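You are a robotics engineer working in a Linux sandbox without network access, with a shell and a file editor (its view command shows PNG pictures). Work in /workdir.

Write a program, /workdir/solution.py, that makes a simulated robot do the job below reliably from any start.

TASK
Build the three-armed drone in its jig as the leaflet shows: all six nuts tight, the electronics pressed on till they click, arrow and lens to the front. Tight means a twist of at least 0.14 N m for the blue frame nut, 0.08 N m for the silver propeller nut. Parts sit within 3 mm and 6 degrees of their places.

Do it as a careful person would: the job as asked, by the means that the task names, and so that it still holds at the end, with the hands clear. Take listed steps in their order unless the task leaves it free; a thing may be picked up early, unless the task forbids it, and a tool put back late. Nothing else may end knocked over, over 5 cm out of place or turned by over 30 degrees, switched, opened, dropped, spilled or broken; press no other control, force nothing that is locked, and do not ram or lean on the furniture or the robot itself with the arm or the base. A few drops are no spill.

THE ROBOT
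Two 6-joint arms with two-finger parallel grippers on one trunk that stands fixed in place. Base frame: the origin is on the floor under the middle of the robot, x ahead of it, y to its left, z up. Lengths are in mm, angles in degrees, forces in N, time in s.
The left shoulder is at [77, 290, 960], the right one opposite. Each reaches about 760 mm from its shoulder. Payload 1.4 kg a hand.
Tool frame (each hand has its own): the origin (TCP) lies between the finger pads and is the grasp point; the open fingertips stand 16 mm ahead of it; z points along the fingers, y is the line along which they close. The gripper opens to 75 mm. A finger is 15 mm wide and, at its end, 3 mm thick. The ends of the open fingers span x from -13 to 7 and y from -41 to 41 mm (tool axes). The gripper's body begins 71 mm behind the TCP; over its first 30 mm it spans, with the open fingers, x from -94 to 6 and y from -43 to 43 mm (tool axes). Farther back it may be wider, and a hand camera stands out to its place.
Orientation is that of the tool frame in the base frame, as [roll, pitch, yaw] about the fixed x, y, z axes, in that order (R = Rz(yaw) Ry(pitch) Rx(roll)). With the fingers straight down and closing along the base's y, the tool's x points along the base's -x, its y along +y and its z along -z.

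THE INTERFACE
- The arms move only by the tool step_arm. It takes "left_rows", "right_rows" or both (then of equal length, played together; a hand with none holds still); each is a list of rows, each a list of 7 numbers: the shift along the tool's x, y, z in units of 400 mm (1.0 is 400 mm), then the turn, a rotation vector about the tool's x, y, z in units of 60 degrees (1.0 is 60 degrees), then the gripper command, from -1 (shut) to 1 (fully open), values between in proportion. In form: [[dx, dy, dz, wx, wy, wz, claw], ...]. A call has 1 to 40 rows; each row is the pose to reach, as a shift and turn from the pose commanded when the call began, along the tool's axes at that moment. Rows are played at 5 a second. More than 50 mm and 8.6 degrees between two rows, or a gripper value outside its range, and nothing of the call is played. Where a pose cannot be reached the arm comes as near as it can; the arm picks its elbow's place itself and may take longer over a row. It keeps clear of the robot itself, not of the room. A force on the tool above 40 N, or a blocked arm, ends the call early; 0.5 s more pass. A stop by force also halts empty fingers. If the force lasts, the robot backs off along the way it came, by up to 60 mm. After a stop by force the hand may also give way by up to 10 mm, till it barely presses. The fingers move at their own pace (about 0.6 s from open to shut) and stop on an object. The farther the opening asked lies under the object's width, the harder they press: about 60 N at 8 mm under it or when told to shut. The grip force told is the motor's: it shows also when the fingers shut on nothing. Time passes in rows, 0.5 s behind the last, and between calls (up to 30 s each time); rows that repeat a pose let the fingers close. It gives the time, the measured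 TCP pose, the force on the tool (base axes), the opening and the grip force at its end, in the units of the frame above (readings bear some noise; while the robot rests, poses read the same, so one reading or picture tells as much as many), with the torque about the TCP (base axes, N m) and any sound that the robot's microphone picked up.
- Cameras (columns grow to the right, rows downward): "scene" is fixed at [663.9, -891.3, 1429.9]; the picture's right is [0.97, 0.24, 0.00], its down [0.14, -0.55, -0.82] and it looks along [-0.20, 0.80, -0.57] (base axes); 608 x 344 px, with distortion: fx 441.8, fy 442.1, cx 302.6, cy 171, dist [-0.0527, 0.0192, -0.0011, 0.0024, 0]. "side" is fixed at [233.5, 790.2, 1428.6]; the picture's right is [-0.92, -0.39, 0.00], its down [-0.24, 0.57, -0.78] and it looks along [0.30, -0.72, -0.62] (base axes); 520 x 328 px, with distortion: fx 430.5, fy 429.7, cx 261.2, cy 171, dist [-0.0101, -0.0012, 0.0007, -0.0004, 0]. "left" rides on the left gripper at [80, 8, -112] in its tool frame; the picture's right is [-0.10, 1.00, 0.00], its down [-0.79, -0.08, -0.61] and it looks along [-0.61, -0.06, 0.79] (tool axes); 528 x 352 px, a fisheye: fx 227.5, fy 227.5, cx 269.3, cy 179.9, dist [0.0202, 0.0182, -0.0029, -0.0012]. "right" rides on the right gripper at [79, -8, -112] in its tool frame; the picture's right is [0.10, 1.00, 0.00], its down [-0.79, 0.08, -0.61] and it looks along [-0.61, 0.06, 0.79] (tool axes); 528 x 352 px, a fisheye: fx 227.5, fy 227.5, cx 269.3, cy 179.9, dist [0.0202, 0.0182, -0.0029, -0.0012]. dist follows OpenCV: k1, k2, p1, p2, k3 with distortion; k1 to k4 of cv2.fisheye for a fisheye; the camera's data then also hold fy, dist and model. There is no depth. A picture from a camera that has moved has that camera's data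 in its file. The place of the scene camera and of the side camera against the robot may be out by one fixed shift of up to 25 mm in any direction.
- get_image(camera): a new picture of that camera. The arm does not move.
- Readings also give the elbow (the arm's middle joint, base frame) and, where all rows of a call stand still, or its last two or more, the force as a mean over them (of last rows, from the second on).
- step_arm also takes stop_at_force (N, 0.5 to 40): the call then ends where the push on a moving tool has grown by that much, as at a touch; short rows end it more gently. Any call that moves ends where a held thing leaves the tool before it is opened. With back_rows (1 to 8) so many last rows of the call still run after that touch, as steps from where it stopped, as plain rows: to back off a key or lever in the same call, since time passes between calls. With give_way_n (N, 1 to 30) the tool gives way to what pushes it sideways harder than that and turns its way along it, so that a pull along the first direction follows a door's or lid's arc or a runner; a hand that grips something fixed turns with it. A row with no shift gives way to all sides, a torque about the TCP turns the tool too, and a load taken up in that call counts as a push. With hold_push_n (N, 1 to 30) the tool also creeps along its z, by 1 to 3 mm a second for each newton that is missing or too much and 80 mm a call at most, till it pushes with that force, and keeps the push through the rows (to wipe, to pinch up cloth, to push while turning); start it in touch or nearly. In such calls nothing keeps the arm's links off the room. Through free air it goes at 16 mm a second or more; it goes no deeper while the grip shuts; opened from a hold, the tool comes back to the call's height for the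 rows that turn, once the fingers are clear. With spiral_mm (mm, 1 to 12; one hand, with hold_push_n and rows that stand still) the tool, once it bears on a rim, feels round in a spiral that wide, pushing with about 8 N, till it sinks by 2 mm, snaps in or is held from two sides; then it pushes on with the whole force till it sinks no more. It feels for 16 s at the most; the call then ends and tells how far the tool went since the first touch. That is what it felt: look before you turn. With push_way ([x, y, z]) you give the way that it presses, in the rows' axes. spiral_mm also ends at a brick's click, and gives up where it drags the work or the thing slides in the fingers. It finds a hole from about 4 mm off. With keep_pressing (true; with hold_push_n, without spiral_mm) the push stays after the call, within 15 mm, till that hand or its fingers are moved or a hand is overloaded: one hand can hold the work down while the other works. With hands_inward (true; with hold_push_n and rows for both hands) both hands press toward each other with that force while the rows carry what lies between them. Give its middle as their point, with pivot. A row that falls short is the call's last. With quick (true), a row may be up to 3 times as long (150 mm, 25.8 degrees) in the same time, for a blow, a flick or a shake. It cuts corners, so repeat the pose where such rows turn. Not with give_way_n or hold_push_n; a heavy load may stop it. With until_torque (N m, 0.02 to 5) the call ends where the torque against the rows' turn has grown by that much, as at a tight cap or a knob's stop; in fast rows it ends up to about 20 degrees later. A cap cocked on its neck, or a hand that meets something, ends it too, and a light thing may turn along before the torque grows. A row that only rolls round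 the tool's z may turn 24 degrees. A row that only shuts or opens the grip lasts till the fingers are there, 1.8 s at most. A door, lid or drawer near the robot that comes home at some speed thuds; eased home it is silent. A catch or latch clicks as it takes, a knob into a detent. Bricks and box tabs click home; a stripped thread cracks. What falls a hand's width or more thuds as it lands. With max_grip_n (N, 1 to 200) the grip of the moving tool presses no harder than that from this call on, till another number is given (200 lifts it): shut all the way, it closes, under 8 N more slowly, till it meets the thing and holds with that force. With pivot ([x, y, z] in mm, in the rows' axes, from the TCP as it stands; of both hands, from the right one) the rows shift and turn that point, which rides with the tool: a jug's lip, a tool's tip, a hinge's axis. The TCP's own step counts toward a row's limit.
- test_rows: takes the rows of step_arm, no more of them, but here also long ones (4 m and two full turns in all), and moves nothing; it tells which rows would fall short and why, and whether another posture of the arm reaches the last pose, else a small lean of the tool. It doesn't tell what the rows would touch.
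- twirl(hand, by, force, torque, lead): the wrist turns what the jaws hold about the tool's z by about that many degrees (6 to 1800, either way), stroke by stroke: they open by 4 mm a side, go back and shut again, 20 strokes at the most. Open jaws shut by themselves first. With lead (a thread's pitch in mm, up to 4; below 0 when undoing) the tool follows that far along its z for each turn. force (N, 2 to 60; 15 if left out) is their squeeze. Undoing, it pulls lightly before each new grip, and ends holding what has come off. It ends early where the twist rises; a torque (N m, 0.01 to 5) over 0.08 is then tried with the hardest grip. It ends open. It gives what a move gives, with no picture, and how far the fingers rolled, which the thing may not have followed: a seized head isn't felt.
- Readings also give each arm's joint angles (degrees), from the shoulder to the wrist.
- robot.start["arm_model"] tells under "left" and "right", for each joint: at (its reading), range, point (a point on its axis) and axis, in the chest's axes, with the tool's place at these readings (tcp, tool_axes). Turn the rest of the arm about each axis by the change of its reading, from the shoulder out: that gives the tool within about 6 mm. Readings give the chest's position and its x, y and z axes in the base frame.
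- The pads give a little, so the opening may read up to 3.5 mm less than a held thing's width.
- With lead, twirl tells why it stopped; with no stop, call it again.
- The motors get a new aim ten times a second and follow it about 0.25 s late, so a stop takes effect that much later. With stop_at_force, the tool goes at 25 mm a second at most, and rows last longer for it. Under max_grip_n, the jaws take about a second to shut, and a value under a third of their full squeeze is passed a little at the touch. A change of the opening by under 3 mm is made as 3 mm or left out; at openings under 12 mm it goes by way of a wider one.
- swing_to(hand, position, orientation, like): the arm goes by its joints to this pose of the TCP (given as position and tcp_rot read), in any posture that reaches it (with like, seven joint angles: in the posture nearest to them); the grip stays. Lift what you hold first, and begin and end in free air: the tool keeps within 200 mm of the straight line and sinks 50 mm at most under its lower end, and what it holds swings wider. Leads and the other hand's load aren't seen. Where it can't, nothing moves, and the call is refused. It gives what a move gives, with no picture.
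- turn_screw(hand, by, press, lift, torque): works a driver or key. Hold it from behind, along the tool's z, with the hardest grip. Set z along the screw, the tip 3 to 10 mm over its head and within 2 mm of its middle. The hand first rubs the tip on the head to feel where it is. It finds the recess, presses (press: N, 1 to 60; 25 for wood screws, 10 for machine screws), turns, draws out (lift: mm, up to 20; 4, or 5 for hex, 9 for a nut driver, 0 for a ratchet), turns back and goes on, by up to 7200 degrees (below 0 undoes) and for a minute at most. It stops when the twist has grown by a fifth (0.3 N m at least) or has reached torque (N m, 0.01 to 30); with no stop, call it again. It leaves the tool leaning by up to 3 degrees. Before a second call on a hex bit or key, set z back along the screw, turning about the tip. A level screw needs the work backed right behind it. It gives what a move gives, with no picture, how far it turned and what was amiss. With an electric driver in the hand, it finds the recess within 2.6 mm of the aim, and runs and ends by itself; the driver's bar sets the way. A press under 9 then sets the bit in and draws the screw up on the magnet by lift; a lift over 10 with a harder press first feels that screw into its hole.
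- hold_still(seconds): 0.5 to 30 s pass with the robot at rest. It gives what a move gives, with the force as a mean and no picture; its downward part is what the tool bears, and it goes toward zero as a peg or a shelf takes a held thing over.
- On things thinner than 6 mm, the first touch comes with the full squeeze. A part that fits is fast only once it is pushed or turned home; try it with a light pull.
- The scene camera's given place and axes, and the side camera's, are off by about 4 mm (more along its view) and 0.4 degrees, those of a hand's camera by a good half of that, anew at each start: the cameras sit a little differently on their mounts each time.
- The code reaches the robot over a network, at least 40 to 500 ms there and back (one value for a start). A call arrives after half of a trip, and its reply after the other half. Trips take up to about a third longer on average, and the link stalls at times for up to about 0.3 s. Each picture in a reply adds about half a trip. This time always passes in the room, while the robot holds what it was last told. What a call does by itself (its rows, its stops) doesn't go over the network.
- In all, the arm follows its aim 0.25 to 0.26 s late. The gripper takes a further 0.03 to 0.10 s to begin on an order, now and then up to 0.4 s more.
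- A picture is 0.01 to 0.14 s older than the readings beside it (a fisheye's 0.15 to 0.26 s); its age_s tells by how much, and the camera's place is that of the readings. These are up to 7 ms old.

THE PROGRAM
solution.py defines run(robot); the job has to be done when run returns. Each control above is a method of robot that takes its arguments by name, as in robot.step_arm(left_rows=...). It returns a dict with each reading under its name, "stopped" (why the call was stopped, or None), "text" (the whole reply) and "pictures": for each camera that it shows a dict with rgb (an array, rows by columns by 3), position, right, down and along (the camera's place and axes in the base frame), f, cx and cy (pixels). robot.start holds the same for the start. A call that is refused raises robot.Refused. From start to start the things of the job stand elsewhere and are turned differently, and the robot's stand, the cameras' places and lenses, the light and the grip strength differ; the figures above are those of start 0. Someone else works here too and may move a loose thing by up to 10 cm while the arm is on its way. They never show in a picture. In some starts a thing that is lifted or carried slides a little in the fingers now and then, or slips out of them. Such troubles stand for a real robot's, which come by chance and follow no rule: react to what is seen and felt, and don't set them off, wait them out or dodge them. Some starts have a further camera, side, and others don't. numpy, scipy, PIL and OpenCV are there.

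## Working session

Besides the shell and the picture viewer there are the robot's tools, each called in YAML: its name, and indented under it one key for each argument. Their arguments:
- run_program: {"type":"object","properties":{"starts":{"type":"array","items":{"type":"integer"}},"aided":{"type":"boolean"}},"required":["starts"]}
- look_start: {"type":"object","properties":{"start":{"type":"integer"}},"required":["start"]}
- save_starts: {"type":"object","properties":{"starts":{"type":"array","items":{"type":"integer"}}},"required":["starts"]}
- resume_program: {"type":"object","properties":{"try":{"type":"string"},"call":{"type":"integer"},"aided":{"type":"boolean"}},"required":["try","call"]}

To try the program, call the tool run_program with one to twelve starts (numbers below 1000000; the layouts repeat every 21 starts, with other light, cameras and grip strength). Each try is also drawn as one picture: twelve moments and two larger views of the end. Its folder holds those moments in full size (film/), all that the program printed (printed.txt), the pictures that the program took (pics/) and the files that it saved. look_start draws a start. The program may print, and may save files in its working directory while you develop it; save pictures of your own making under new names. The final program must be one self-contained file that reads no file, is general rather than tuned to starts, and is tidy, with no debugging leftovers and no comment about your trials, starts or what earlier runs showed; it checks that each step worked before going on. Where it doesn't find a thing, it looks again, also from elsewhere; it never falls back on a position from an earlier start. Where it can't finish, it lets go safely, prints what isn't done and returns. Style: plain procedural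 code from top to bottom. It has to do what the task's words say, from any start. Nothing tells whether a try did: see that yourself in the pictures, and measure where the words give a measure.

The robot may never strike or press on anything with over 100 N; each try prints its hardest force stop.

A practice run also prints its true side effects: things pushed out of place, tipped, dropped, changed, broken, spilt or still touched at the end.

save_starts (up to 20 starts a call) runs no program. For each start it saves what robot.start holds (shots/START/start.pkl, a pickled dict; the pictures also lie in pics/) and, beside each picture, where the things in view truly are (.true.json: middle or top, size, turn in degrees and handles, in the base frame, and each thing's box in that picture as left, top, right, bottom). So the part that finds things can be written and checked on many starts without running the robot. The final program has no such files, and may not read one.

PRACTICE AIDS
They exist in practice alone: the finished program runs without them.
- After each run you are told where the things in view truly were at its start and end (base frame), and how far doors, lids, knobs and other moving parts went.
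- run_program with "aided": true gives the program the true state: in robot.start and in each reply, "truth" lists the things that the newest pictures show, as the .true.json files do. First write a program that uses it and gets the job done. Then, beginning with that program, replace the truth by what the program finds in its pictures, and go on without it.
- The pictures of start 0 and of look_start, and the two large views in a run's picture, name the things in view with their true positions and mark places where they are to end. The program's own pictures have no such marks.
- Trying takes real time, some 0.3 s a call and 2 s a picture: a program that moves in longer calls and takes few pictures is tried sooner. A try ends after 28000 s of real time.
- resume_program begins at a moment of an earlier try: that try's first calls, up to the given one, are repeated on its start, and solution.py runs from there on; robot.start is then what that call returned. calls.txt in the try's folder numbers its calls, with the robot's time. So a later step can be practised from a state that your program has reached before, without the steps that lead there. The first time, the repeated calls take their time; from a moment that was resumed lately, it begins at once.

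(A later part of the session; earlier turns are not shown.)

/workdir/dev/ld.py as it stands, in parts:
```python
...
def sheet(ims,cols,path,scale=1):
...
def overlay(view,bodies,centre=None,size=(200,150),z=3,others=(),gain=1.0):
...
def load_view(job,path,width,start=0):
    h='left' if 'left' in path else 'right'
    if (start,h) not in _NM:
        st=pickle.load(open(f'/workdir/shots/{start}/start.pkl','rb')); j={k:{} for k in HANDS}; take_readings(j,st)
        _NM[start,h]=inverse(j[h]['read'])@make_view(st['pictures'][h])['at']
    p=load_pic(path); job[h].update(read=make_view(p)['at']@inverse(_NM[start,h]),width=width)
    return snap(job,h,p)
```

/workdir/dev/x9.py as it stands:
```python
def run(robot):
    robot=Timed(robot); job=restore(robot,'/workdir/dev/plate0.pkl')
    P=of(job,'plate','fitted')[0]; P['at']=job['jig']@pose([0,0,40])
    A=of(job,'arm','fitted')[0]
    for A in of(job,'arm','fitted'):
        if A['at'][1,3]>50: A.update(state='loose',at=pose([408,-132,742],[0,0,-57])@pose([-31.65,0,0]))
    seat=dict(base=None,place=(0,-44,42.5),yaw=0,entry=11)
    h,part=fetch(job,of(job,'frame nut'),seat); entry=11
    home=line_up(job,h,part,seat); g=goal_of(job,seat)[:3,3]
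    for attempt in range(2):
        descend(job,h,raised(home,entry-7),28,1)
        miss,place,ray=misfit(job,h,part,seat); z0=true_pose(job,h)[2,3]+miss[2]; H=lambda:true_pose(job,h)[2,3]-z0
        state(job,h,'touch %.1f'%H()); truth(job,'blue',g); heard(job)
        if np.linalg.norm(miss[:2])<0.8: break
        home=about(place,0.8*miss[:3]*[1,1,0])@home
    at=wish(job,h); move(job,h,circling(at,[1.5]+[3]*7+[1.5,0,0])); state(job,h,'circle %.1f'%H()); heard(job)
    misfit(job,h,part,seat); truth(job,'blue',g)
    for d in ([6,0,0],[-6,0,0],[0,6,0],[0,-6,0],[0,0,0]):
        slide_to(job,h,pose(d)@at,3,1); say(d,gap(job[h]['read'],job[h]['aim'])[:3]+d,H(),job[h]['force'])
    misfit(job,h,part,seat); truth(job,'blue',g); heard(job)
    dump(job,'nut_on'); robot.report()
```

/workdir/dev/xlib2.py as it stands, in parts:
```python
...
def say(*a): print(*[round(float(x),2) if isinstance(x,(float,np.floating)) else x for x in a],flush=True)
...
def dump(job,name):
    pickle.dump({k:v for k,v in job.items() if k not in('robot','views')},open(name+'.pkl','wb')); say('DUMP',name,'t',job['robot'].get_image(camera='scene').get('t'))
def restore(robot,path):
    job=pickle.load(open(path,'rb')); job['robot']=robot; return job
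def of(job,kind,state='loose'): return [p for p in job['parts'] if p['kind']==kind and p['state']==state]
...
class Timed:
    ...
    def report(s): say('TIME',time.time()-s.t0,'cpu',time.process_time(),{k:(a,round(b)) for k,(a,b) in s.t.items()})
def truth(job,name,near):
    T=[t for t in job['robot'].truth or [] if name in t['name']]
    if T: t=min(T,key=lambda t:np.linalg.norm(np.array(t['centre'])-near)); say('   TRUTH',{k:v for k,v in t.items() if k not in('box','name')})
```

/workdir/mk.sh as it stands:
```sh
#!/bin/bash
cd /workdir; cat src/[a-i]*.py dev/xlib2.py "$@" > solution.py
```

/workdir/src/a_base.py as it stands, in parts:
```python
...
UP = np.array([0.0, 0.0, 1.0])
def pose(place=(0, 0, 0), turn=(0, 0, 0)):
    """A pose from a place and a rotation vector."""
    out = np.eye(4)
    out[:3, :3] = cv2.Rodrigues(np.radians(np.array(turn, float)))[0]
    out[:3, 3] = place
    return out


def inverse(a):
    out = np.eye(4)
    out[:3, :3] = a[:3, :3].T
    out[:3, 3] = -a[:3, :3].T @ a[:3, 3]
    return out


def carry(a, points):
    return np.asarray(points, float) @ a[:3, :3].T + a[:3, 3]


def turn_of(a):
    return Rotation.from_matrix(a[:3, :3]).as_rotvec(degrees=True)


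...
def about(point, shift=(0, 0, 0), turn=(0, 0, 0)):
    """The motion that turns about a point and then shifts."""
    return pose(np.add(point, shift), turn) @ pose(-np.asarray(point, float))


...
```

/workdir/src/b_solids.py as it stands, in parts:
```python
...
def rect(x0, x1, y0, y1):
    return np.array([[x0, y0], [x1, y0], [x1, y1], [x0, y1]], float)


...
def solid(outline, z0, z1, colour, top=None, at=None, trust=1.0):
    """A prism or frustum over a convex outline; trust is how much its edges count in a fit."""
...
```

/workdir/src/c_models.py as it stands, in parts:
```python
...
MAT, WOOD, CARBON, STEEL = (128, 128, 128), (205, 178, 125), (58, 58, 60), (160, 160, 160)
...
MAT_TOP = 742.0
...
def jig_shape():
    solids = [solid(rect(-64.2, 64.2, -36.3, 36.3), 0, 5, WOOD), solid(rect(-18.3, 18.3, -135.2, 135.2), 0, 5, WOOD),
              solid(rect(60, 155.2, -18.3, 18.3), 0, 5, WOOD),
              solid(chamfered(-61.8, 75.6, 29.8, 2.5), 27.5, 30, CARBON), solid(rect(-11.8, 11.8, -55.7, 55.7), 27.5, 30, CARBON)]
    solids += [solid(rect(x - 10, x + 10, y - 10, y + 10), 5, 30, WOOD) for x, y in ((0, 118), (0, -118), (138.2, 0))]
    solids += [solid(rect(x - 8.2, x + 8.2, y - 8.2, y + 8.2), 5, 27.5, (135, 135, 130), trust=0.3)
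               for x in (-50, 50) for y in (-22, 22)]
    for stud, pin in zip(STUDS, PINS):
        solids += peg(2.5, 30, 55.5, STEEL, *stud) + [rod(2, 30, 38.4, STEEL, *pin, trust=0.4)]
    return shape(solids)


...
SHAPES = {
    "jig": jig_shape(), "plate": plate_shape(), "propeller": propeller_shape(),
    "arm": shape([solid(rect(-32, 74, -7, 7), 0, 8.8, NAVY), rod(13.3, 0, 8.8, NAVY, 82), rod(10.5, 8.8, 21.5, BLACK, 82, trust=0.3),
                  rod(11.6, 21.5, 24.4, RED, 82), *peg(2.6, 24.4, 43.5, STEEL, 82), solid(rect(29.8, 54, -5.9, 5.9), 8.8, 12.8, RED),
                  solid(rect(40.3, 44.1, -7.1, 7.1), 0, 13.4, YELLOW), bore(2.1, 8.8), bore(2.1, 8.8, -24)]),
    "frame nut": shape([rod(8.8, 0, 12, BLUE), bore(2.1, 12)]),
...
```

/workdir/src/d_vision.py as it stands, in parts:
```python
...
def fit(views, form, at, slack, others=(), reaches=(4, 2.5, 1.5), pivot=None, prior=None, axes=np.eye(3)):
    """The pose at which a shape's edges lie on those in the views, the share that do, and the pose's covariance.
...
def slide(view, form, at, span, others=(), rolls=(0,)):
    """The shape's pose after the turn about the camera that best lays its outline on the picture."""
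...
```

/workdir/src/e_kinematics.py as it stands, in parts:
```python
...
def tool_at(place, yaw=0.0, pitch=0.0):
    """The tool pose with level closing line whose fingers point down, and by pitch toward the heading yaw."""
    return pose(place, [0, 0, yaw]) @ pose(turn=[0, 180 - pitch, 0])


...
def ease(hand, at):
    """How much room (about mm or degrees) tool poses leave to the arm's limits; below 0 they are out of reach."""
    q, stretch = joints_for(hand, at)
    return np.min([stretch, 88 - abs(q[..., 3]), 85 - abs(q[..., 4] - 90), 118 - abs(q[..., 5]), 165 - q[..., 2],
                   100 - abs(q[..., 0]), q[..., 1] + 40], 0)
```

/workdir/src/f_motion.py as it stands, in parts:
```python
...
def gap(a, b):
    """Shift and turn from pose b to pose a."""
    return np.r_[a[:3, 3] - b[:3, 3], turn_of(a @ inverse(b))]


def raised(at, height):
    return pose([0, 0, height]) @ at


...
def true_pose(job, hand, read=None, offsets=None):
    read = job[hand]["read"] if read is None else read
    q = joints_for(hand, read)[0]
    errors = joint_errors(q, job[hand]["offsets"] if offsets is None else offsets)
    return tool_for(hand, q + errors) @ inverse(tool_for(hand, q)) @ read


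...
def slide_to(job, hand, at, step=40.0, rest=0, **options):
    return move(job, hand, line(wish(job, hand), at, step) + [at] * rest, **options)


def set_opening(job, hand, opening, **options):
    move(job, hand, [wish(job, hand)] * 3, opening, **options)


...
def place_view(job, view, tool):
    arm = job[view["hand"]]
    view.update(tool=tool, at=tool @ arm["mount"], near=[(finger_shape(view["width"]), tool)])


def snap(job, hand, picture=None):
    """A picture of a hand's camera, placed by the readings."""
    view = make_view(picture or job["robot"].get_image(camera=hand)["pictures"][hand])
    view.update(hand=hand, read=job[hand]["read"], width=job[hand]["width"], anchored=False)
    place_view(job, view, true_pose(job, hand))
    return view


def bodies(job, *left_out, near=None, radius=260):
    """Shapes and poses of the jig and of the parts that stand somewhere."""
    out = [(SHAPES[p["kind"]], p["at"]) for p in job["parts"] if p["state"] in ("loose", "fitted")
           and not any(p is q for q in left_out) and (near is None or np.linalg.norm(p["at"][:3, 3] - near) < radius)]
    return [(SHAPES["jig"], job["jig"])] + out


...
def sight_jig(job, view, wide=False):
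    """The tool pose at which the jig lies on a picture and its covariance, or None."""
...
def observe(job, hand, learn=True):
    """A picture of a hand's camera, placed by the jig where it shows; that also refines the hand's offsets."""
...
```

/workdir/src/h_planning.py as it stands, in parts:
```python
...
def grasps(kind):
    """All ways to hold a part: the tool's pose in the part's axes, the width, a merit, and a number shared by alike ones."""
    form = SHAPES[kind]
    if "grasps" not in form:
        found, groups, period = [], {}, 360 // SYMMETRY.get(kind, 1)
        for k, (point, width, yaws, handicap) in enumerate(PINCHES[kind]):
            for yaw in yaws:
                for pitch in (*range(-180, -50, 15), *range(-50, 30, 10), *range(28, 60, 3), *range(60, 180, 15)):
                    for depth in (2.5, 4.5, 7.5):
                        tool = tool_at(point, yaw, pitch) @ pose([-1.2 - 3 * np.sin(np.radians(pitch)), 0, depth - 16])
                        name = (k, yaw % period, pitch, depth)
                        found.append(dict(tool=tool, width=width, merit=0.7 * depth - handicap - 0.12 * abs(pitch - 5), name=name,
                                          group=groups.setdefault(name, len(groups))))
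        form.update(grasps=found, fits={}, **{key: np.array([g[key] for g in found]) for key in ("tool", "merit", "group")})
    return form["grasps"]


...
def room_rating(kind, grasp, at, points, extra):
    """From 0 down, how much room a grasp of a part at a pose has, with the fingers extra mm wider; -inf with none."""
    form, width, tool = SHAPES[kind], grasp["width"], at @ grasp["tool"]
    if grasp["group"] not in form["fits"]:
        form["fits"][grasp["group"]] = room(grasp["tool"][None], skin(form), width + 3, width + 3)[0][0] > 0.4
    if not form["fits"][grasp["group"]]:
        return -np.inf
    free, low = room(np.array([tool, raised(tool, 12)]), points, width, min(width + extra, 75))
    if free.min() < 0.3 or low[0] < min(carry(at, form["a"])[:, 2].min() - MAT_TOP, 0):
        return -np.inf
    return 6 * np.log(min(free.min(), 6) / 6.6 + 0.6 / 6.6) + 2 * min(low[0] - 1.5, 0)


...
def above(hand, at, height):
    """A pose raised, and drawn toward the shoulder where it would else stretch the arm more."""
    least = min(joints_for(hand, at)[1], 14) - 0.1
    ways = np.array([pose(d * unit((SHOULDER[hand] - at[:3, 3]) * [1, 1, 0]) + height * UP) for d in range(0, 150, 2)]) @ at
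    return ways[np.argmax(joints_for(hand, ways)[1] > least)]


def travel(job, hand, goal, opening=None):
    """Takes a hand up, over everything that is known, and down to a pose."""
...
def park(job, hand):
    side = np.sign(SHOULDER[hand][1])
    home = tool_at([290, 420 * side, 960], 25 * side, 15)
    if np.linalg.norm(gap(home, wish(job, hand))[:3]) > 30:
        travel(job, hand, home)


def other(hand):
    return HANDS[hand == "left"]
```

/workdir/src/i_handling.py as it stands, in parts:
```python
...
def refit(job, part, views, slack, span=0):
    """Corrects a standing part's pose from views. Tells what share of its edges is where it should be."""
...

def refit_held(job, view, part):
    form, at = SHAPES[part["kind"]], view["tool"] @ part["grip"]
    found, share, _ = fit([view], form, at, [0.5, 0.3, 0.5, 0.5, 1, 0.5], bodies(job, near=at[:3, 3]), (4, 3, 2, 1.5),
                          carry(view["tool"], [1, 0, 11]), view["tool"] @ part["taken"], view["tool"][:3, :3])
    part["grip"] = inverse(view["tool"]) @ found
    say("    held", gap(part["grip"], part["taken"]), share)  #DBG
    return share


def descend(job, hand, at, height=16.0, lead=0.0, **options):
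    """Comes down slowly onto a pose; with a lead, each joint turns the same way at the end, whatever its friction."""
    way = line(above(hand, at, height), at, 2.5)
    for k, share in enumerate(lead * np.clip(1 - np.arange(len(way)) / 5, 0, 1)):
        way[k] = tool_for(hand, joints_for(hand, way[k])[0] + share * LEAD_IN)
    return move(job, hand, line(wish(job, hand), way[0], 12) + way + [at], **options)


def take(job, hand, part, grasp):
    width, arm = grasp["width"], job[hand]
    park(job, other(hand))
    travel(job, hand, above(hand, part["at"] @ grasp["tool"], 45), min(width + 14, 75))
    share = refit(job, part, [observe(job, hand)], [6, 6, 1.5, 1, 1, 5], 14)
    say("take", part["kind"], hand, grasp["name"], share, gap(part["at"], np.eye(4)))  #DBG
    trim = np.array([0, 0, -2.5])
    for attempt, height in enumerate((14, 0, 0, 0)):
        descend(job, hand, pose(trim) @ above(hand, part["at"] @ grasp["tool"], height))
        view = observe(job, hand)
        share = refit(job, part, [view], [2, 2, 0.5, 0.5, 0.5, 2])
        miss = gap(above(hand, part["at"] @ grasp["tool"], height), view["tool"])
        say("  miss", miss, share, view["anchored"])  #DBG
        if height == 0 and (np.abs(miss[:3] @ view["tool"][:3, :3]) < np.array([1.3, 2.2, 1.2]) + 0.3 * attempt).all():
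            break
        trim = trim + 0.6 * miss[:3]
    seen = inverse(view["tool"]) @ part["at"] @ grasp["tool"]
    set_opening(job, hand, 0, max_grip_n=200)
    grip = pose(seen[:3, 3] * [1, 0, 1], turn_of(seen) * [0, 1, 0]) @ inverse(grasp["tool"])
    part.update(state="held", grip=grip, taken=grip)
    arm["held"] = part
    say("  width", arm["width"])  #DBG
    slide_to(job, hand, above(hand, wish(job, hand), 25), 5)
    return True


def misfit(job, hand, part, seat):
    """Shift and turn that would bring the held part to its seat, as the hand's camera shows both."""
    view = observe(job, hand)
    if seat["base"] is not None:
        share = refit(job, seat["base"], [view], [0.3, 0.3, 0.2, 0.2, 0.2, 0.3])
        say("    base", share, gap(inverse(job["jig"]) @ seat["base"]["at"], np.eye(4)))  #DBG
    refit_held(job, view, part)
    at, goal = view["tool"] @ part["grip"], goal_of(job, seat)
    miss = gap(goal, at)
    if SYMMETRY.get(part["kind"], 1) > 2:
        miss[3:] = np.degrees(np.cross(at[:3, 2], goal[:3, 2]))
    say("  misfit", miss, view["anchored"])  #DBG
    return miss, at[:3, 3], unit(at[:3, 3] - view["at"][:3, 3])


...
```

View /tmp/a.png

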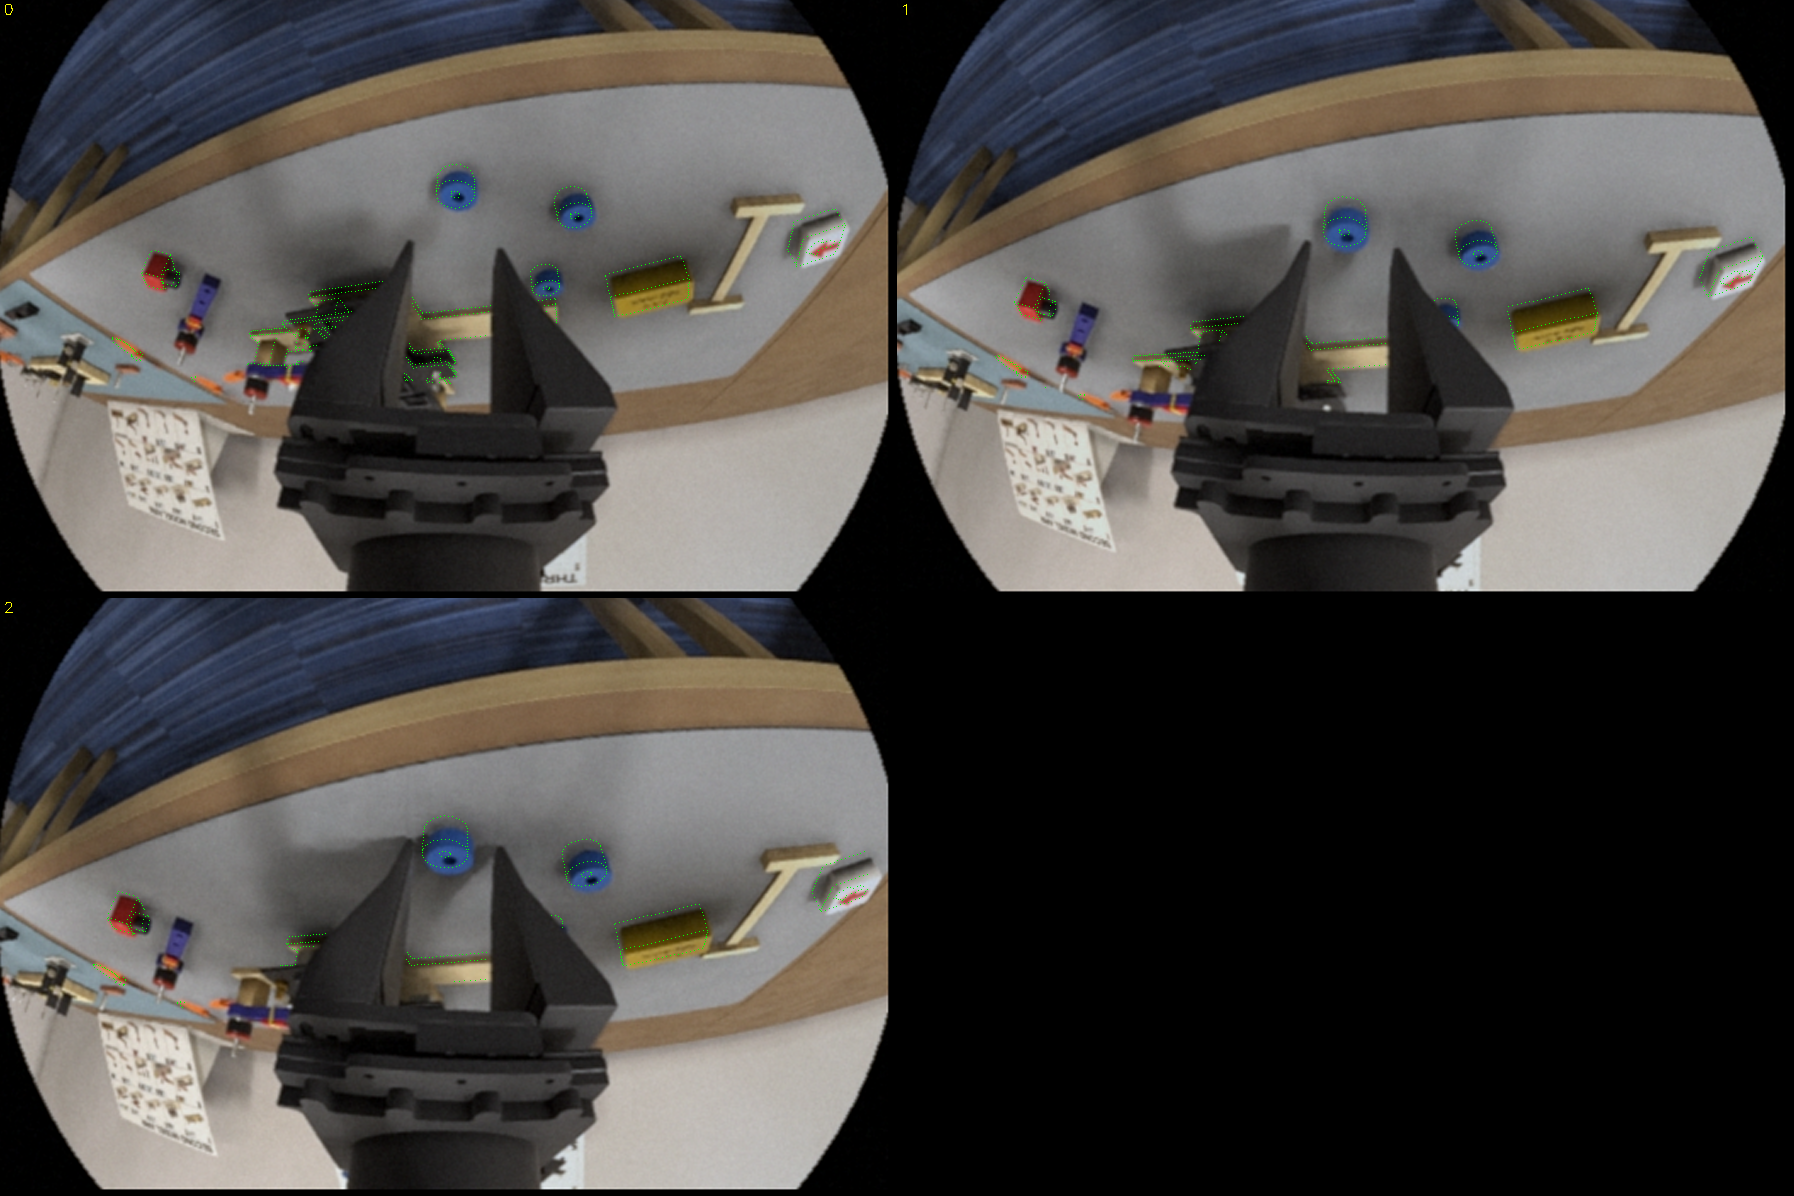

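```bash
cd /workdir && cat > dev/x10.py <<'E'
def run(robot):
    robot=Timed(robot); job=restore(robot,'/workdir/dev/plate0.pkl')
    P=of(job,'plate','fitted')[0]; P['at']=job['jig']@pose([0,0,40])
    for A in of(job,'arm','fitted'):
        if A['at'][1,3]>50: A.update(state='loose',at=pose([408,-132,742],[0,0,-57])@pose([-31.65,0,0]))
    for h,spots in (('left',[([550,105,758],-100,0),([550,105,758],-90,20),([580,95,758],-80,40),([400,95,758],0,0),([400,95,758],-20,25),([400,95,758],-20,45)]),('right',[([400,95,758],0,20),([338,60,758],-4,20),([338,60,758],50,0),([338,-20,758],20,20),([338,-20,758],20,45)])):
        park(job,other(h))
        for p,yaw,pitch in spots:
            T=tool_at(p,yaw,pitch); T[2,3]=742+16*np.cos(np.radians(pitch))+7*np.sin(np.radians(pitch))
            if ease(h,T)<3: say('skip',p); continue
            travel(job,h,above(h,T,25),10)
            out=[]
            for z in (4,-9):
                descend(job,h,raised(T,z)); v=snap(job,h); r=sight_jig(job,v)
                lo=lambda t:carry(t,[[7,0,16]])[0,2]-742
                say(h,p,yaw,pitch,z,'kin',lo(v['tool']),'sight',None if r is None else (round(lo(r[0]),2),round(np.sqrt(r[1][2,2]),2)),'lag',gap(job[h]['read'],job[h]['aim'])[:3],job[h]['force'])
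                pickle.dump((job[h]['read'],robot.truth),open('tr_%s_%d_%d_%d_%d.pkl'%(h,p[0],p[1],pitch,z),'wb'))
    robot.report()
E
./mk.sh dev/x10.py
```

```text
(no output)
```

resume_program:
  try: "013_start0"
  call: 125
  aided: true

```text
start 0: the program ran to its end; ended at 336 s after 60 calls; force stops 0; side effects: none; picture: runs/015_start0/film.png
truly, at the start (base frame, mm): motor arm middle [349.0, -254.0, 764.0], turned -105.0 degrees; orange propeller middle [556.0, -216.0, 746.0], turned 111.0 degrees; motor arm middle [423.0, -230.0, 764.0], turned -88.0 degrees; orange propeller middle [608.0, -314.0, 746.0], turned -2.0 degrees; motor arm middle [469.0, -222.0, 764.0], turned -90.0 degrees; orange propeller middle [489.0, -362.0, 744.0], turned -12.0 degrees; upper frame plate middle [711.0, 297.0, 760.0], turned -105.0 degrees; blue frame nut middle [425.0, 155.0, 748.0], turned -6.0 degrees; blue frame nut middle [338.0, 118.0, 748.0], turned -95.0 degrees; blue frame nut middle [363.0, 173.0, 748.0], turned -94.0 degrees; silver propeller nut middle [536.0, -98.0, 751.0], turned -99.0 degrees; silver propeller nut middle [568.0, -138.0, 751.0], turned 36.0 degrees; silver propeller nut middle [678.0, 97.0, 751.0], turned 160.0 degrees; flight controller middle [410.0, 349.0, 749.0], turned 18.0 degrees; flight battery middle [443.0, 225.0, 751.0], turned -77.0 degrees; nose camera middle [348.0, -105.0, 752.0], turned 141.0 degrees
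truly, at the end (base frame, mm): motor arm middle [475.0, -51.0, 795.0], turned -91.0 degrees; orange propeller middle [556.0, -216.0, 746.0], turned 111.0 degrees; motor arm middle [408.0, -132.0, 764.0], turned -57.0 degrees; orange propeller middle [608.0, -314.0, 746.0], turned -2.0 degrees; motor arm middle [571.0, 24.0, 795.0], turned -2.0 degrees; orange propeller middle [489.0, -362.0, 744.0], turned -12.0 degrees; upper frame plate middle [466.0, 25.0, 800.0], turned -90.0 degrees; blue frame nut middle [425.0, 155.0, 748.0], turned -6.0 degrees; blue frame nut middle [338.0, 118.0, 748.0], turned -95.0 degrees; blue frame nut middle [363.0, 173.0, 748.0], turned -94.0 degrees; silver propeller nut middle [536.0, -98.0, 751.0], turned -99.0 degrees; silver propeller nut middle [568.0, -138.0, 751.0], turned 36.0 degrees; silver propeller nut middle [678.0, 97.0, 751.0], turned 160.0 degrees; flight controller middle [410.0, 349.0, 749.0], turned 18.0 degrees; flight battery middle [443.0, 225.0, 751.0], turned -77.0 degrees; nose camera middle [348.0, -105.0, 752.0], turned 141.0 degrees
skip [550, 105, 758]
left [550, 105, 758] -90 20 4 kin 6.29 sight (np.float64(8.35), np.float64(0.33)) lag [-0.71  1.3   2.19] [-0.1 -0.4 -0.2]
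left [550, 105, 758] -90 20 -9 kin -3.45 sight (np.float64(-1.21), np.float64(0.29)) lag [0.31 1.03 5.45] [-0.1 -0.5  2.5]
left [580, 95, 758] -80 40 4 kin 5.21 sight (np.float64(7.48), np.float64(0.24)) lag [ 0.75 -0.81  1.18] [ 0.2 -0.1  0. ]
left [580, 95, 758] -80 40 -9 kin -3.53 sight (np.float64(-0.99), np.float64(0.25)) lag [ 2.05 -0.29  5.43] [-0.8  0.6  1.8]
left [400, 95, 758] 0 0 4 kin 5.11 sight (np.float64(4.88), np.float64(1.27)) lag [ 0.58 -0.06  1.1 ] [-1.2 -0.3  0. ]
left [400, 95, 758] 0 0 -9 kin -2.05 sight (np.float64(-2.16), np.float64(1.1)) lag [ 0.8  -0.72  6.94] [-1.1  1.   3.6]
left [400, 95, 758] -20 25 4 kin 4.25 sight (np.float64(4.74), np.float64(0.78)) lag [ 0.23 -0.59  0.25] [0.9 0.1 0.7]
left [400, 95, 758] -20 25 -9 kin -1.82 sight (np.float64(-1.25), np.float64(0.71)) lag [ 1.14 -0.23  7.12] [-2.   0.8  5.2]
left [400, 95, 758] -20 45 4 kin 4.06 sight (np.float64(4.79), np.float64(0.42)) lag [-0.69 -0.59  0.03] [-0.7  0.9  1.2]
left [400, 95, 758] -20 45 -9 kin -2.63 sight (np.float64(-0.84), np.float64(0.41)) lag [-0.02  0.5   6.23] [-5.5  3.3 11.5]
right [400, 95, 758] 0 20 4 kin 7.32 sight (np.float64(6.45), np.float64(0.81)) lag [-0.18  0.27  3.33] [-0.7 -0.7 -1. ]
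right [400, 95, 758] 0 20 -9 kin 0.62 sight (np.float64(-0.61), np.float64(0.82)) lag [0.28 1.73 9.64] [0.5 0.7 3.3]
right [338, 60, 758] -4 20 4 kin 7.88 sight (np.float64(6.47), np.float64(1.36)) lag [0.56 1.27 3.89] [-1.2  0.5  0.8]
right [338, 60, 758] -4 20 -9 kin 0.7 sight (np.float64(-0.69), np.float64(1.38)) lag [ 0.13 -0.27  9.71] [-1.3 -1.3  5.2]
right [338, 60, 758] 50 0 4 kin 8.9 sight (np.float64(9.1), np.float64(2.86)) lag [ 0.22 -0.15  4.92] [-0.6  0.7  0.4]
right [338, 60, 758] 50 0 -9 kin 1.01 sight (np.float64(0.65), np.float64(2.92)) lag [ 0.29  0.21 10.03] [0.4 0.  3.8]
right [338, -20, 758] 20 20 4 kin 6.26 sight None lag [-0.23 -0.23  2.26] [-1.1 -0.6  0.2]
right [338, -20, 758] 20 20 -9 kin -0.33 sight None lag [0.33 0.64 8.7 ] [-2.  -2.4  5.8]
right [338, -20, 758] 20 45 4 kin 4.98 sight (np.float64(5.08), np.float64(0.72)) lag [0.51 0.67 1.  ] [ 0.3 -0.2  0.5]
right [338, -20, 758] 20 45 -9 kin -0.67 sight (np.float64(0.05), np.float64(0.77)) lag [1.18 0.54 8.35] [-4.7 -3.2  8.1]
TIME 76.51 cpu 2.34 {'step_arm': (40, 59), 'get_image': (20, 15)}
```

```bash
cd /workdir; head -8 $(ls -d runs/* | tail -1)/printed.txt
```

```text
skip [550, 105, 758]
left [550, 105, 758] -90 20 4 kin 6.29 sight (np.float64(8.35), np.float64(0.33)) lag [-0.71  1.3   2.19] [-0.1 -0.4 -0.2]
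left [550, 105, 758] -90 20 -9 kin -3.45 sight (np.float64(-1.21), np.float64(0.29)) lag [0.31 1.03 5.45] [-0.1 -0.5  2.5]
left [580, 95, 758] -80 40 4 kin 5.21 sight (np.float64(7.48), np.float64(0.24)) lag [ 0.75 -0.81  1.18] [ 0.2 -0.1  0. ]
left [580, 95, 758] -80 40 -9 kin -3.53 sight (np.float64(-0.99), np.float64(0.25)) lag [ 2.05 -0.29  5.43] [-0.8  0.6  1.8]
left [400, 95, 758] 0 0 4 kin 5.11 sight (np.float64(4.88), np.float64(1.27)) lag [ 0.58 -0.06  1.1 ] [-1.2 -0.3  0. ]
left [400, 95, 758] 0 0 -9 kin -2.05 sight (np.float64(-2.16), np.float64(1.1)) lag [ 0.8  -0.72  6.94] [-1.1  1.   3.6]
left [400, 95, 758] -20 25 4 kin 4.25 sight (np.float64(4.74), np.float64(0.78)) lag [ 0.23 -0.59  0.25] [0.9 0.1 0.7]
```

```bash
cd /workdir
python3 - <<'E'
s=open('src/c_models.py').read()
s=s.replace("36.3), 0, 5, WOOD), solid(rect(-18.3, 18.3, -135.2, 135.2), 0, 5, WOOD),","36.3), -0.5, 5, WOOD), solid(rect(-18.3, 18.3, -135.2, 135.2), -0.5, 5, WOOD),").replace("18.3), 0, 5, WOOD),","18.3), -0.5, 5, WOOD),")
open('src/c_models.py','w').write(s)
s=open('src/h_planning.py').read()
s=s.replace("for depth in (2.5, 4.5, 7.5):","for depth in (2.5, 4, 5.5, 7.5):").replace("merit=0.7 * depth - handicap","merit=depth - 1.5 - handicap")
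s=s.replace('''    if free.min() < 0.3 or low[0] < min(carry(at, form["a"])[:, 2].min() - MAT_TOP, 0):
        return -np.inf
    return 6 * np.log(min(free.min(), 6) / 6.6 + 0.6 / 6.6) + 2 * min(low[0] - 1.5, 0)
''','''    if free.min() < 0.3 or low[0] < min(carry(at, form["a"])[:, 2].min() - MAT_TOP, 0) - 0.5:
        return -np.inf
    return 6 * np.log(min(free.min(), 6) / 6.6 + 0.6 / 6.6)
''')
open('src/h_planning.py','w').write(s)
s=open('src/i_handling.py').read()
a=s.index('def refit_held'); b=s.index('def descend')
s=s[:a]+'''def refit_held(job, view, part):
    """Corrects a held part's pose in the fingers, also where it has slid. Tells what share of its edges is found."""
    form, tool = SHAPES[part["kind"]], view["tool"]
    others, prior, pinch = bodies(job, near=tool[:3, 3]), tool @ part["taken"], carry(tool, [1, 0, 11])
    at, share, _ = fit([view], form, tool @ part["grip"], [0.5, 0.3, 0.5, 0.5, 1, 0.5], others, (3, 2, 1.5), pinch, prior, tool[:3, :3])
    if share < 0.9 * part["share"]:
        for pitch in (0, -8, 8):
            start = slide(view, form, about(pinch, turn=pitch * tool[:3, 1]) @ prior, 11, others, (-8, 0, 8))
            slid, more, _ = fit([view], form, start, [2, 0.7, 2, 5, 10, 3], others, (5, 4, 3, 2, 1.5), pinch, prior, tool[:3, :3])
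            if more > share + 0.05:
                at, share, part["taken"] = slid, more, inverse(tool) @ slid
                say("    slid", gap(inverse(tool) @ at, inverse(tool) @ prior), share)  #DBG
    part.update(grip=inverse(tool) @ at, share=min(max(share, 0.55), 0.95 * part["share"] + 0.05 * share))
    say("    held", gap(part["grip"], part["taken"]), share)  #DBG
    return share


def tip_height(tool):
    return carry(tool, [[7, 0, 16], [-5, 0, 16]])[:, 2].min()


'''+s[b:]
a=s.index('def take('); b=s.index('def misfit')
s=s[:a]+'''def take(job, hand, part, grasp):
    width, arm = grasp["width"], job[hand]
    park(job, other(hand))
    travel(job, hand, above(hand, part["at"] @ grasp["tool"], 45), min(width + 14, 75))
    share = refit(job, part, [observe(job, hand)], [6, 6, 1.5, 1, 1, 5], 14)
    say("take", part["kind"], hand, grasp["name"], share, gap(part["at"], np.eye(4)))  #DBG
    trim, drop = np.array([0, 0, -2.5]), None
    for attempt in range(5):
        goal, ground = part["at"] @ grasp["tool"], carry(part["at"], SHAPES[part["kind"]]["a"])[:, 2].min()
        clear = tip_height(goal) - ground
        touch = attempt > 0 and clear < (12 if drop is None else 2)
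        goal = above(hand, goal, 14) if attempt == 0 else goal
        descend(job, hand, pose(np.r_[trim[:2], -clear - 10] if touch else trim) @ goal, 26 if touch else 16)
        view = snap(job, hand)
        drop = ground - tip_height(view["tool"]) if touch else drop
        place_view(job, view, raised(view["tool"], drop or 0))
        share = refit(job, part, [view], [3, 3, 0.1, 0.5, 0.5, 2], 6)
        miss = gap(above(hand, part["at"] @ grasp["tool"], 14 * (attempt == 0)), view["tool"])[:3]
        say("  miss", miss, share, drop, clear)  #DBG
        off = np.abs([miss @ np.cross(view["tool"][:3, 1], UP), miss @ view["tool"][:3, 1], miss[2] * (clear >= 2)])
        if attempt > 0 and (off < np.array([1.5, 1.8, 1.0]) + 0.25 * attempt).all():
            break
        trim = trim + (np.r_[0.6 * miss[:2], -drop] if touch else 0.6 * miss)
    seen = inverse(view["tool"]) @ part["at"] @ grasp["tool"]
    set_opening(job, hand, 0, max_grip_n=200)
    grip = pose(seen[:3, 3] * [1, 0, 1], turn_of(seen) * [0, 1, 0]) @ inverse(grasp["tool"])
    part.update(state="held", grip=grip, taken=grip, share=share)
    arm["held"] = part
    say("  width", arm["width"], gap(grip, inverse(grasp["tool"])))  #DBG
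    slide_to(job, hand, above(hand, true_pose(job, hand), 20), 5)
    refit_held(job, snap(job, hand), part)
    return True


'''+s[b:]
open('src/i_handling.py','w').write(s)
s=open('dev/x9.py').read()
s=s.replace("    P=of(job","    job['jig']=pose([475.5,25,743])\n    for A in of(job,'arm','fitted'): A['at']=pose([-.5,-1,0])@A['at']\n    P=of(job").replace("pose([0,0,40])","pose([0,0,39])").replace("place=(0,-44,42.5),yaw=0,entry=11","place=(0,-44,52),yaw=0,entry=2.5").replace("entry=11","entry=2.5")
s=s.replace("    home=line_up","    truth(job,'blue',job[h]['read'][:3,3])\n    home=line_up")
open('dev/x9.py','w').write(s)
E
./mk.sh dev/x9.py
```

```text
(no output)
```

resume_program:
  try: "013_start0"
  call: 125
  aided: true

```text
start 0: the program ran to its end; ended at 287 s after 28 calls; force stops 0; side effects: tc nut1 is still touched; picture: runs/016_start0/film.png
truly, at the start (base frame, mm): motor arm middle [349.0, -254.0, 764.0], turned -105.0 degrees; orange propeller middle [556.0, -216.0, 746.0], turned 111.0 degrees; motor arm middle [423.0, -230.0, 764.0], turned -88.0 degrees; orange propeller middle [608.0, -314.0, 746.0], turned -2.0 degrees; motor arm middle [469.0, -222.0, 764.0], turned -90.0 degrees; orange propeller middle [489.0, -362.0, 744.0], turned -12.0 degrees; upper frame plate middle [711.0, 297.0, 760.0], turned -105.0 degrees; blue frame nut middle [425.0, 155.0, 748.0], turned -6.0 degrees; blue frame nut middle [338.0, 118.0, 748.0], turned -95.0 degrees; blue frame nut middle [363.0, 173.0, 748.0], turned -94.0 degrees; silver propeller nut middle [536.0, -98.0, 751.0], turned -99.0 degrees; silver propeller nut middle [568.0, -138.0, 751.0], turned 36.0 degrees; silver propeller nut middle [678.0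, 97.0, 751.0], turned 160.0 degrees; flight controller middle [410.0, 349.0, 749.0], turned 18.0 degrees; flight battery middle [443.0, 225.0, 751.0], turned -77.0 degrees; nose camera middle [348.0, -105.0, 752.0], turned 141.0 degrees
truly, at the end (base frame, mm): motor arm middle [475.0, -51.0, 795.0], turned -91.0 degrees; orange propeller middle [556.0, -216.0, 746.0], turned 111.0 degrees; motor arm middle [408.0, -132.0, 764.0], turned -57.0 degrees; orange propeller middle [608.0, -314.0, 746.0], turned -2.0 degrees; motor arm middle [571.0, 24.0, 795.0], turned -2.0 degrees; orange propeller middle [489.0, -362.0, 744.0], turned -12.0 degrees; upper frame plate middle [466.0, 26.0, 800.0], turned -90.0 degrees; blue frame nut middle [425.0, 155.0, 748.0], turned -6.0 degrees; blue frame nut middle [475.0, -19.0, 798.0], turned 70.0 degrees; blue frame nut middle [363.0, 173.0, 748.0], turned -94.0 degrees; silver propeller nut middle [536.0, -98.0, 751.0], turned -99.0 degrees; silver propeller nut middle [568.0, -138.0, 751.0], turned 36.0 degrees; silver propeller nut middle [678.0, 97.0, 751.0], turned 160.0 degrees; flight controller middle [410.0, 349.0, 749.0], turned 18.0 degrees; flight battery middle [443.0, 225.0, 751.0], turned -77.0 degrees; nose camera middle [348.0, -105.0, 752.0], turned 141.0 degrees
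PLAN frame nut right 2.88 (0, 0, 0, 7.5)
take frame nut right (0, 0, 0, 7.5) 0.74 [339.74 119.49 740.97  -0.08  -0.07 -94.38]
  miss [ 1.54 -1.89 -0.94] 0.72 None -0.49
  miss [-2.16 -0.45 -0.5 ] 0.7 -2.55 -0.5
  width 15.8 [ 1.45  0.    0.5  -0.   -0.31  0.  ]
    slid [ -2.62   0.42  -0.42   0.91 -13.06   0.43] 0.55
    held [0. 0. 0. 0. 0. 0.] 0.55
   TRUTH {'centre': [338.0, 118.0, 762.0], 'size': [18.0, 18.0, 12.0], 'yaw': -95.0, 'tilt': 0, 'foot_top_z': [756.0, 768.0]}
    held [ 0.11 -0.04 -0.02 -0.04  0.41 -0.01] 0.5
  misfit [ 1.41 -1.39 -9.89 -0.35  0.39  0.  ] True
    held [ 0.26 -0.22  0.06 -0.07  0.32 -0.01] 0.57
  misfit [ 1.04  1.53 -6.14  0.3  -0.34  0.  ] True
    held [ 0.38 -0.33  0.21 -0.08  0.31 -0.02] 0.56
  misfit [-0.92 -0.25 -6.05  0.24  0.14 -0.  ] True
    held [ 0.23 -0.23  0.15 -0.1   0.27 -0.  ] 0.62
  misfit [ 0.34  0.1   2.41 -0.35  0.1   0.  ] True
touch -2.4 lag [-0.59  1.33  5.34  0.42 -0.07 -0.08] F [1.4 0.8 0.7] T [0.14 0.15 0.  ] w 15.8
   TRUTH {'centre': [475.0, -19.0, 798.0], 'size': [18.0, 18.0, 12.0], 'yaw': 70.0, 'tilt': 10, 'foot_top_z': [790.0, 806.0]}
circle -2.5 lag [-0.29  1.03  5.24  0.34  0.14  0.08] F [0.7 1.3 0.7] T [0.15 0.12 0.02] w 15.8
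    held [ 0.17 -0.13  0.06 -0.11  0.34 -0.01] 0.58
  misfit [ 0.31  0.14  2.34 -0.24 -0.13  0.  ] True
   TRUTH {'centre': [475.0, -19.0, 798.0], 'size': [18.0, 18.0, 12.0], 'yaw': 70.0, 'tilt': 9, 'foot_top_z': [790.0, 806.0]}
[6, 0, 0] [-0.03  1.16  4.86] -2.86 [-3.9 -3.3  1.4]
[-6, 0, 0] [-2.06  2.87  4.95] -2.84 [1.2 1.  1.7]
[0, 6, 0] [-1.53  3.46  4.86] -2.87 [-0.3 -2.3  1.9]
[0, -6, 0] [-0.16  0.47  4.75] -3.04 [-0.2  1.1  2.1]
[0, 0, 0] [-0.65  0.92  4.5 ] -3.25 [-1.7 -1.2 -0.1]
    held [ 0.14 -0.12 -0.03 -0.09  0.77  0.01] 0.74
  misfit [ 0.38  0.11  2.96 -0.05  0.23  0.  ] True
   TRUTH {'centre': [475.0, -19.0, 798.0], 'size': [18.0, 18.0, 12.0], 'yaw': 70.0, 'tilt': 8, 'foot_top_z': [790.0, 805.0]}
DUMP nut_on t None
TIME 55.25 cpu 1.59 {'step_arm': (17, 45), 'get_image': (11, 10)}
```

```bash
cd /workdir; head -22 $(ls -d runs/* | tail -1)/printed.txt
```

```text
PLAN frame nut right 2.88 (0, 0, 0, 7.5)
take frame nut right (0, 0, 0, 7.5) 0.74 [339.74 119.49 740.97  -0.08  -0.07 -94.38]
  miss [ 1.54 -1.89 -0.94] 0.72 None -0.49
  miss [-2.16 -0.45 -0.5 ] 0.7 -2.55 -0.5
  width 15.8 [ 1.45  0.    0.5  -0.   -0.31  0.  ]
    slid [ -2.62   0.42  -0.42   0.91 -13.06   0.43] 0.55
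    held [0. 0. 0. 0. 0. 0.] 0.55
   TRUTH {'centre': [338.0, 118.0, 762.0], 'size': [18.0, 18.0, 12.0], 'yaw': -95.0, 'tilt': 0, 'foot_top_z': [756.0, 768.0]}
    held [ 0.11 -0.04 -0.02 -0.04  0.41 -0.01] 0.5
  misfit [ 1.41 -1.39 -9.89 -0.35  0.39  0.  ] True
    held [ 0.26 -0.22  0.06 -0.07  0.32 -0.01] 0.57
  misfit [ 1.04  1.53 -6.14  0.3  -0.34  0.  ] True
    held [ 0.38 -0.33  0.21 -0.08  0.31 -0.02] 0.56
  misfit [-0.92 -0.25 -6.05  0.24  0.14 -0.  ] True
    held [ 0.23 -0.23  0.15 -0.1   0.27 -0.  ] 0.62
  misfit [ 0.34  0.1   2.41 -0.35  0.1   0.  ] True
touch -2.4 lag [-0.59  1.33  5.34  0.42 -0.07 -0.08] F [1.4 0.8 0.7] T [0.14 0.15 0.  ] w 15.8
   TRUTH {'centre': [475.0, -19.0, 798.0], 'size': [18.0, 18.0, 12.0], 'yaw': 70.0, 'tilt': 10, 'foot_top_z': [790.0, 806.0]}
circle -2.5 lag [-0.29  1.03  5.24  0.34  0.14  0.08] F [0.7 1.3 0.7] T [0.15 0.12 0.02] w 15.8
    held [ 0.17 -0.13  0.06 -0.11  0.34 -0.01] 0.58
  misfit [ 0.31  0.14  2.34 -0.24 -0.13  0.  ] True
   TRUTH {'centre': [475.0, -19.0, 798.0], 'size': [18.0, 18.0, 12.0], 'yaw': 70.0, 'tilt': 9, 'foot_top_z': [790.0, 806.0]}
```

```bash
cd /workdir && ls runs/016_start0/pics | grep png | tr '\n' ' '; cat > /tmp/t.py <<'E'
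exec(open('dev/ld.py').read())
import glob
job=pickle.load(open('runs/016_start0/nut_on.pkl','rb')); part=job['right']['held']; ims=[]
F=sorted(glob.glob('runs/016_start0/pics/*_right.png'))
for f,w in zip(F[:5],(32,32,32,15.8,15.8)):
    v=load_view(job,f,w); form=SHAPES['frame nut']
    at=pose([338,118,742]) if w>20 else v['tool']@pose([1.45,0,.5])@inverse(tool_at([0,0,7],0,0)@pose([-1.2,0,7.5-16]))
    a=slide(v,form,at,10)
    f,sh,cov=fit([v],form,a,[9,9,9,.1,.1,.1],[],(4,3,2,1.5),prior=at); say(sh,gap(f,at))
    ims.append(overlay(v,[(form,f)],carry(f,[0,0,6]),(56,56),8,gain=1.3)); ims.append(overlay(v,[],carry(f,[0,0,6]),(56,56),8,gain=1.3))
sheet(ims[2:],4,'/tmp/a.png')
E
python3 /tmp/t.py
```

```text
155_scene.png 158_right.png 161_right.png 163_right.png 166_right.png 170_right.png 172_right.png 174_right.png 176_right.png 179_right.png 185_right.png 186_scene.png 0.79 [ 2.4  -0.68 -3.36  0.   -0.   -0.  ]
0.68 [ 1.66 -0.15 -0.54 -0.   -0.   -0.  ]
0.66 [-0.66  0.93  4.21  0.    0.   -0.  ]
0.66 [  7.34  -3.88 -11.74   0.    -0.    -0.  ]
0.66 [-1.64  1.58 -4.8   0.    0.   -0.  ]
```

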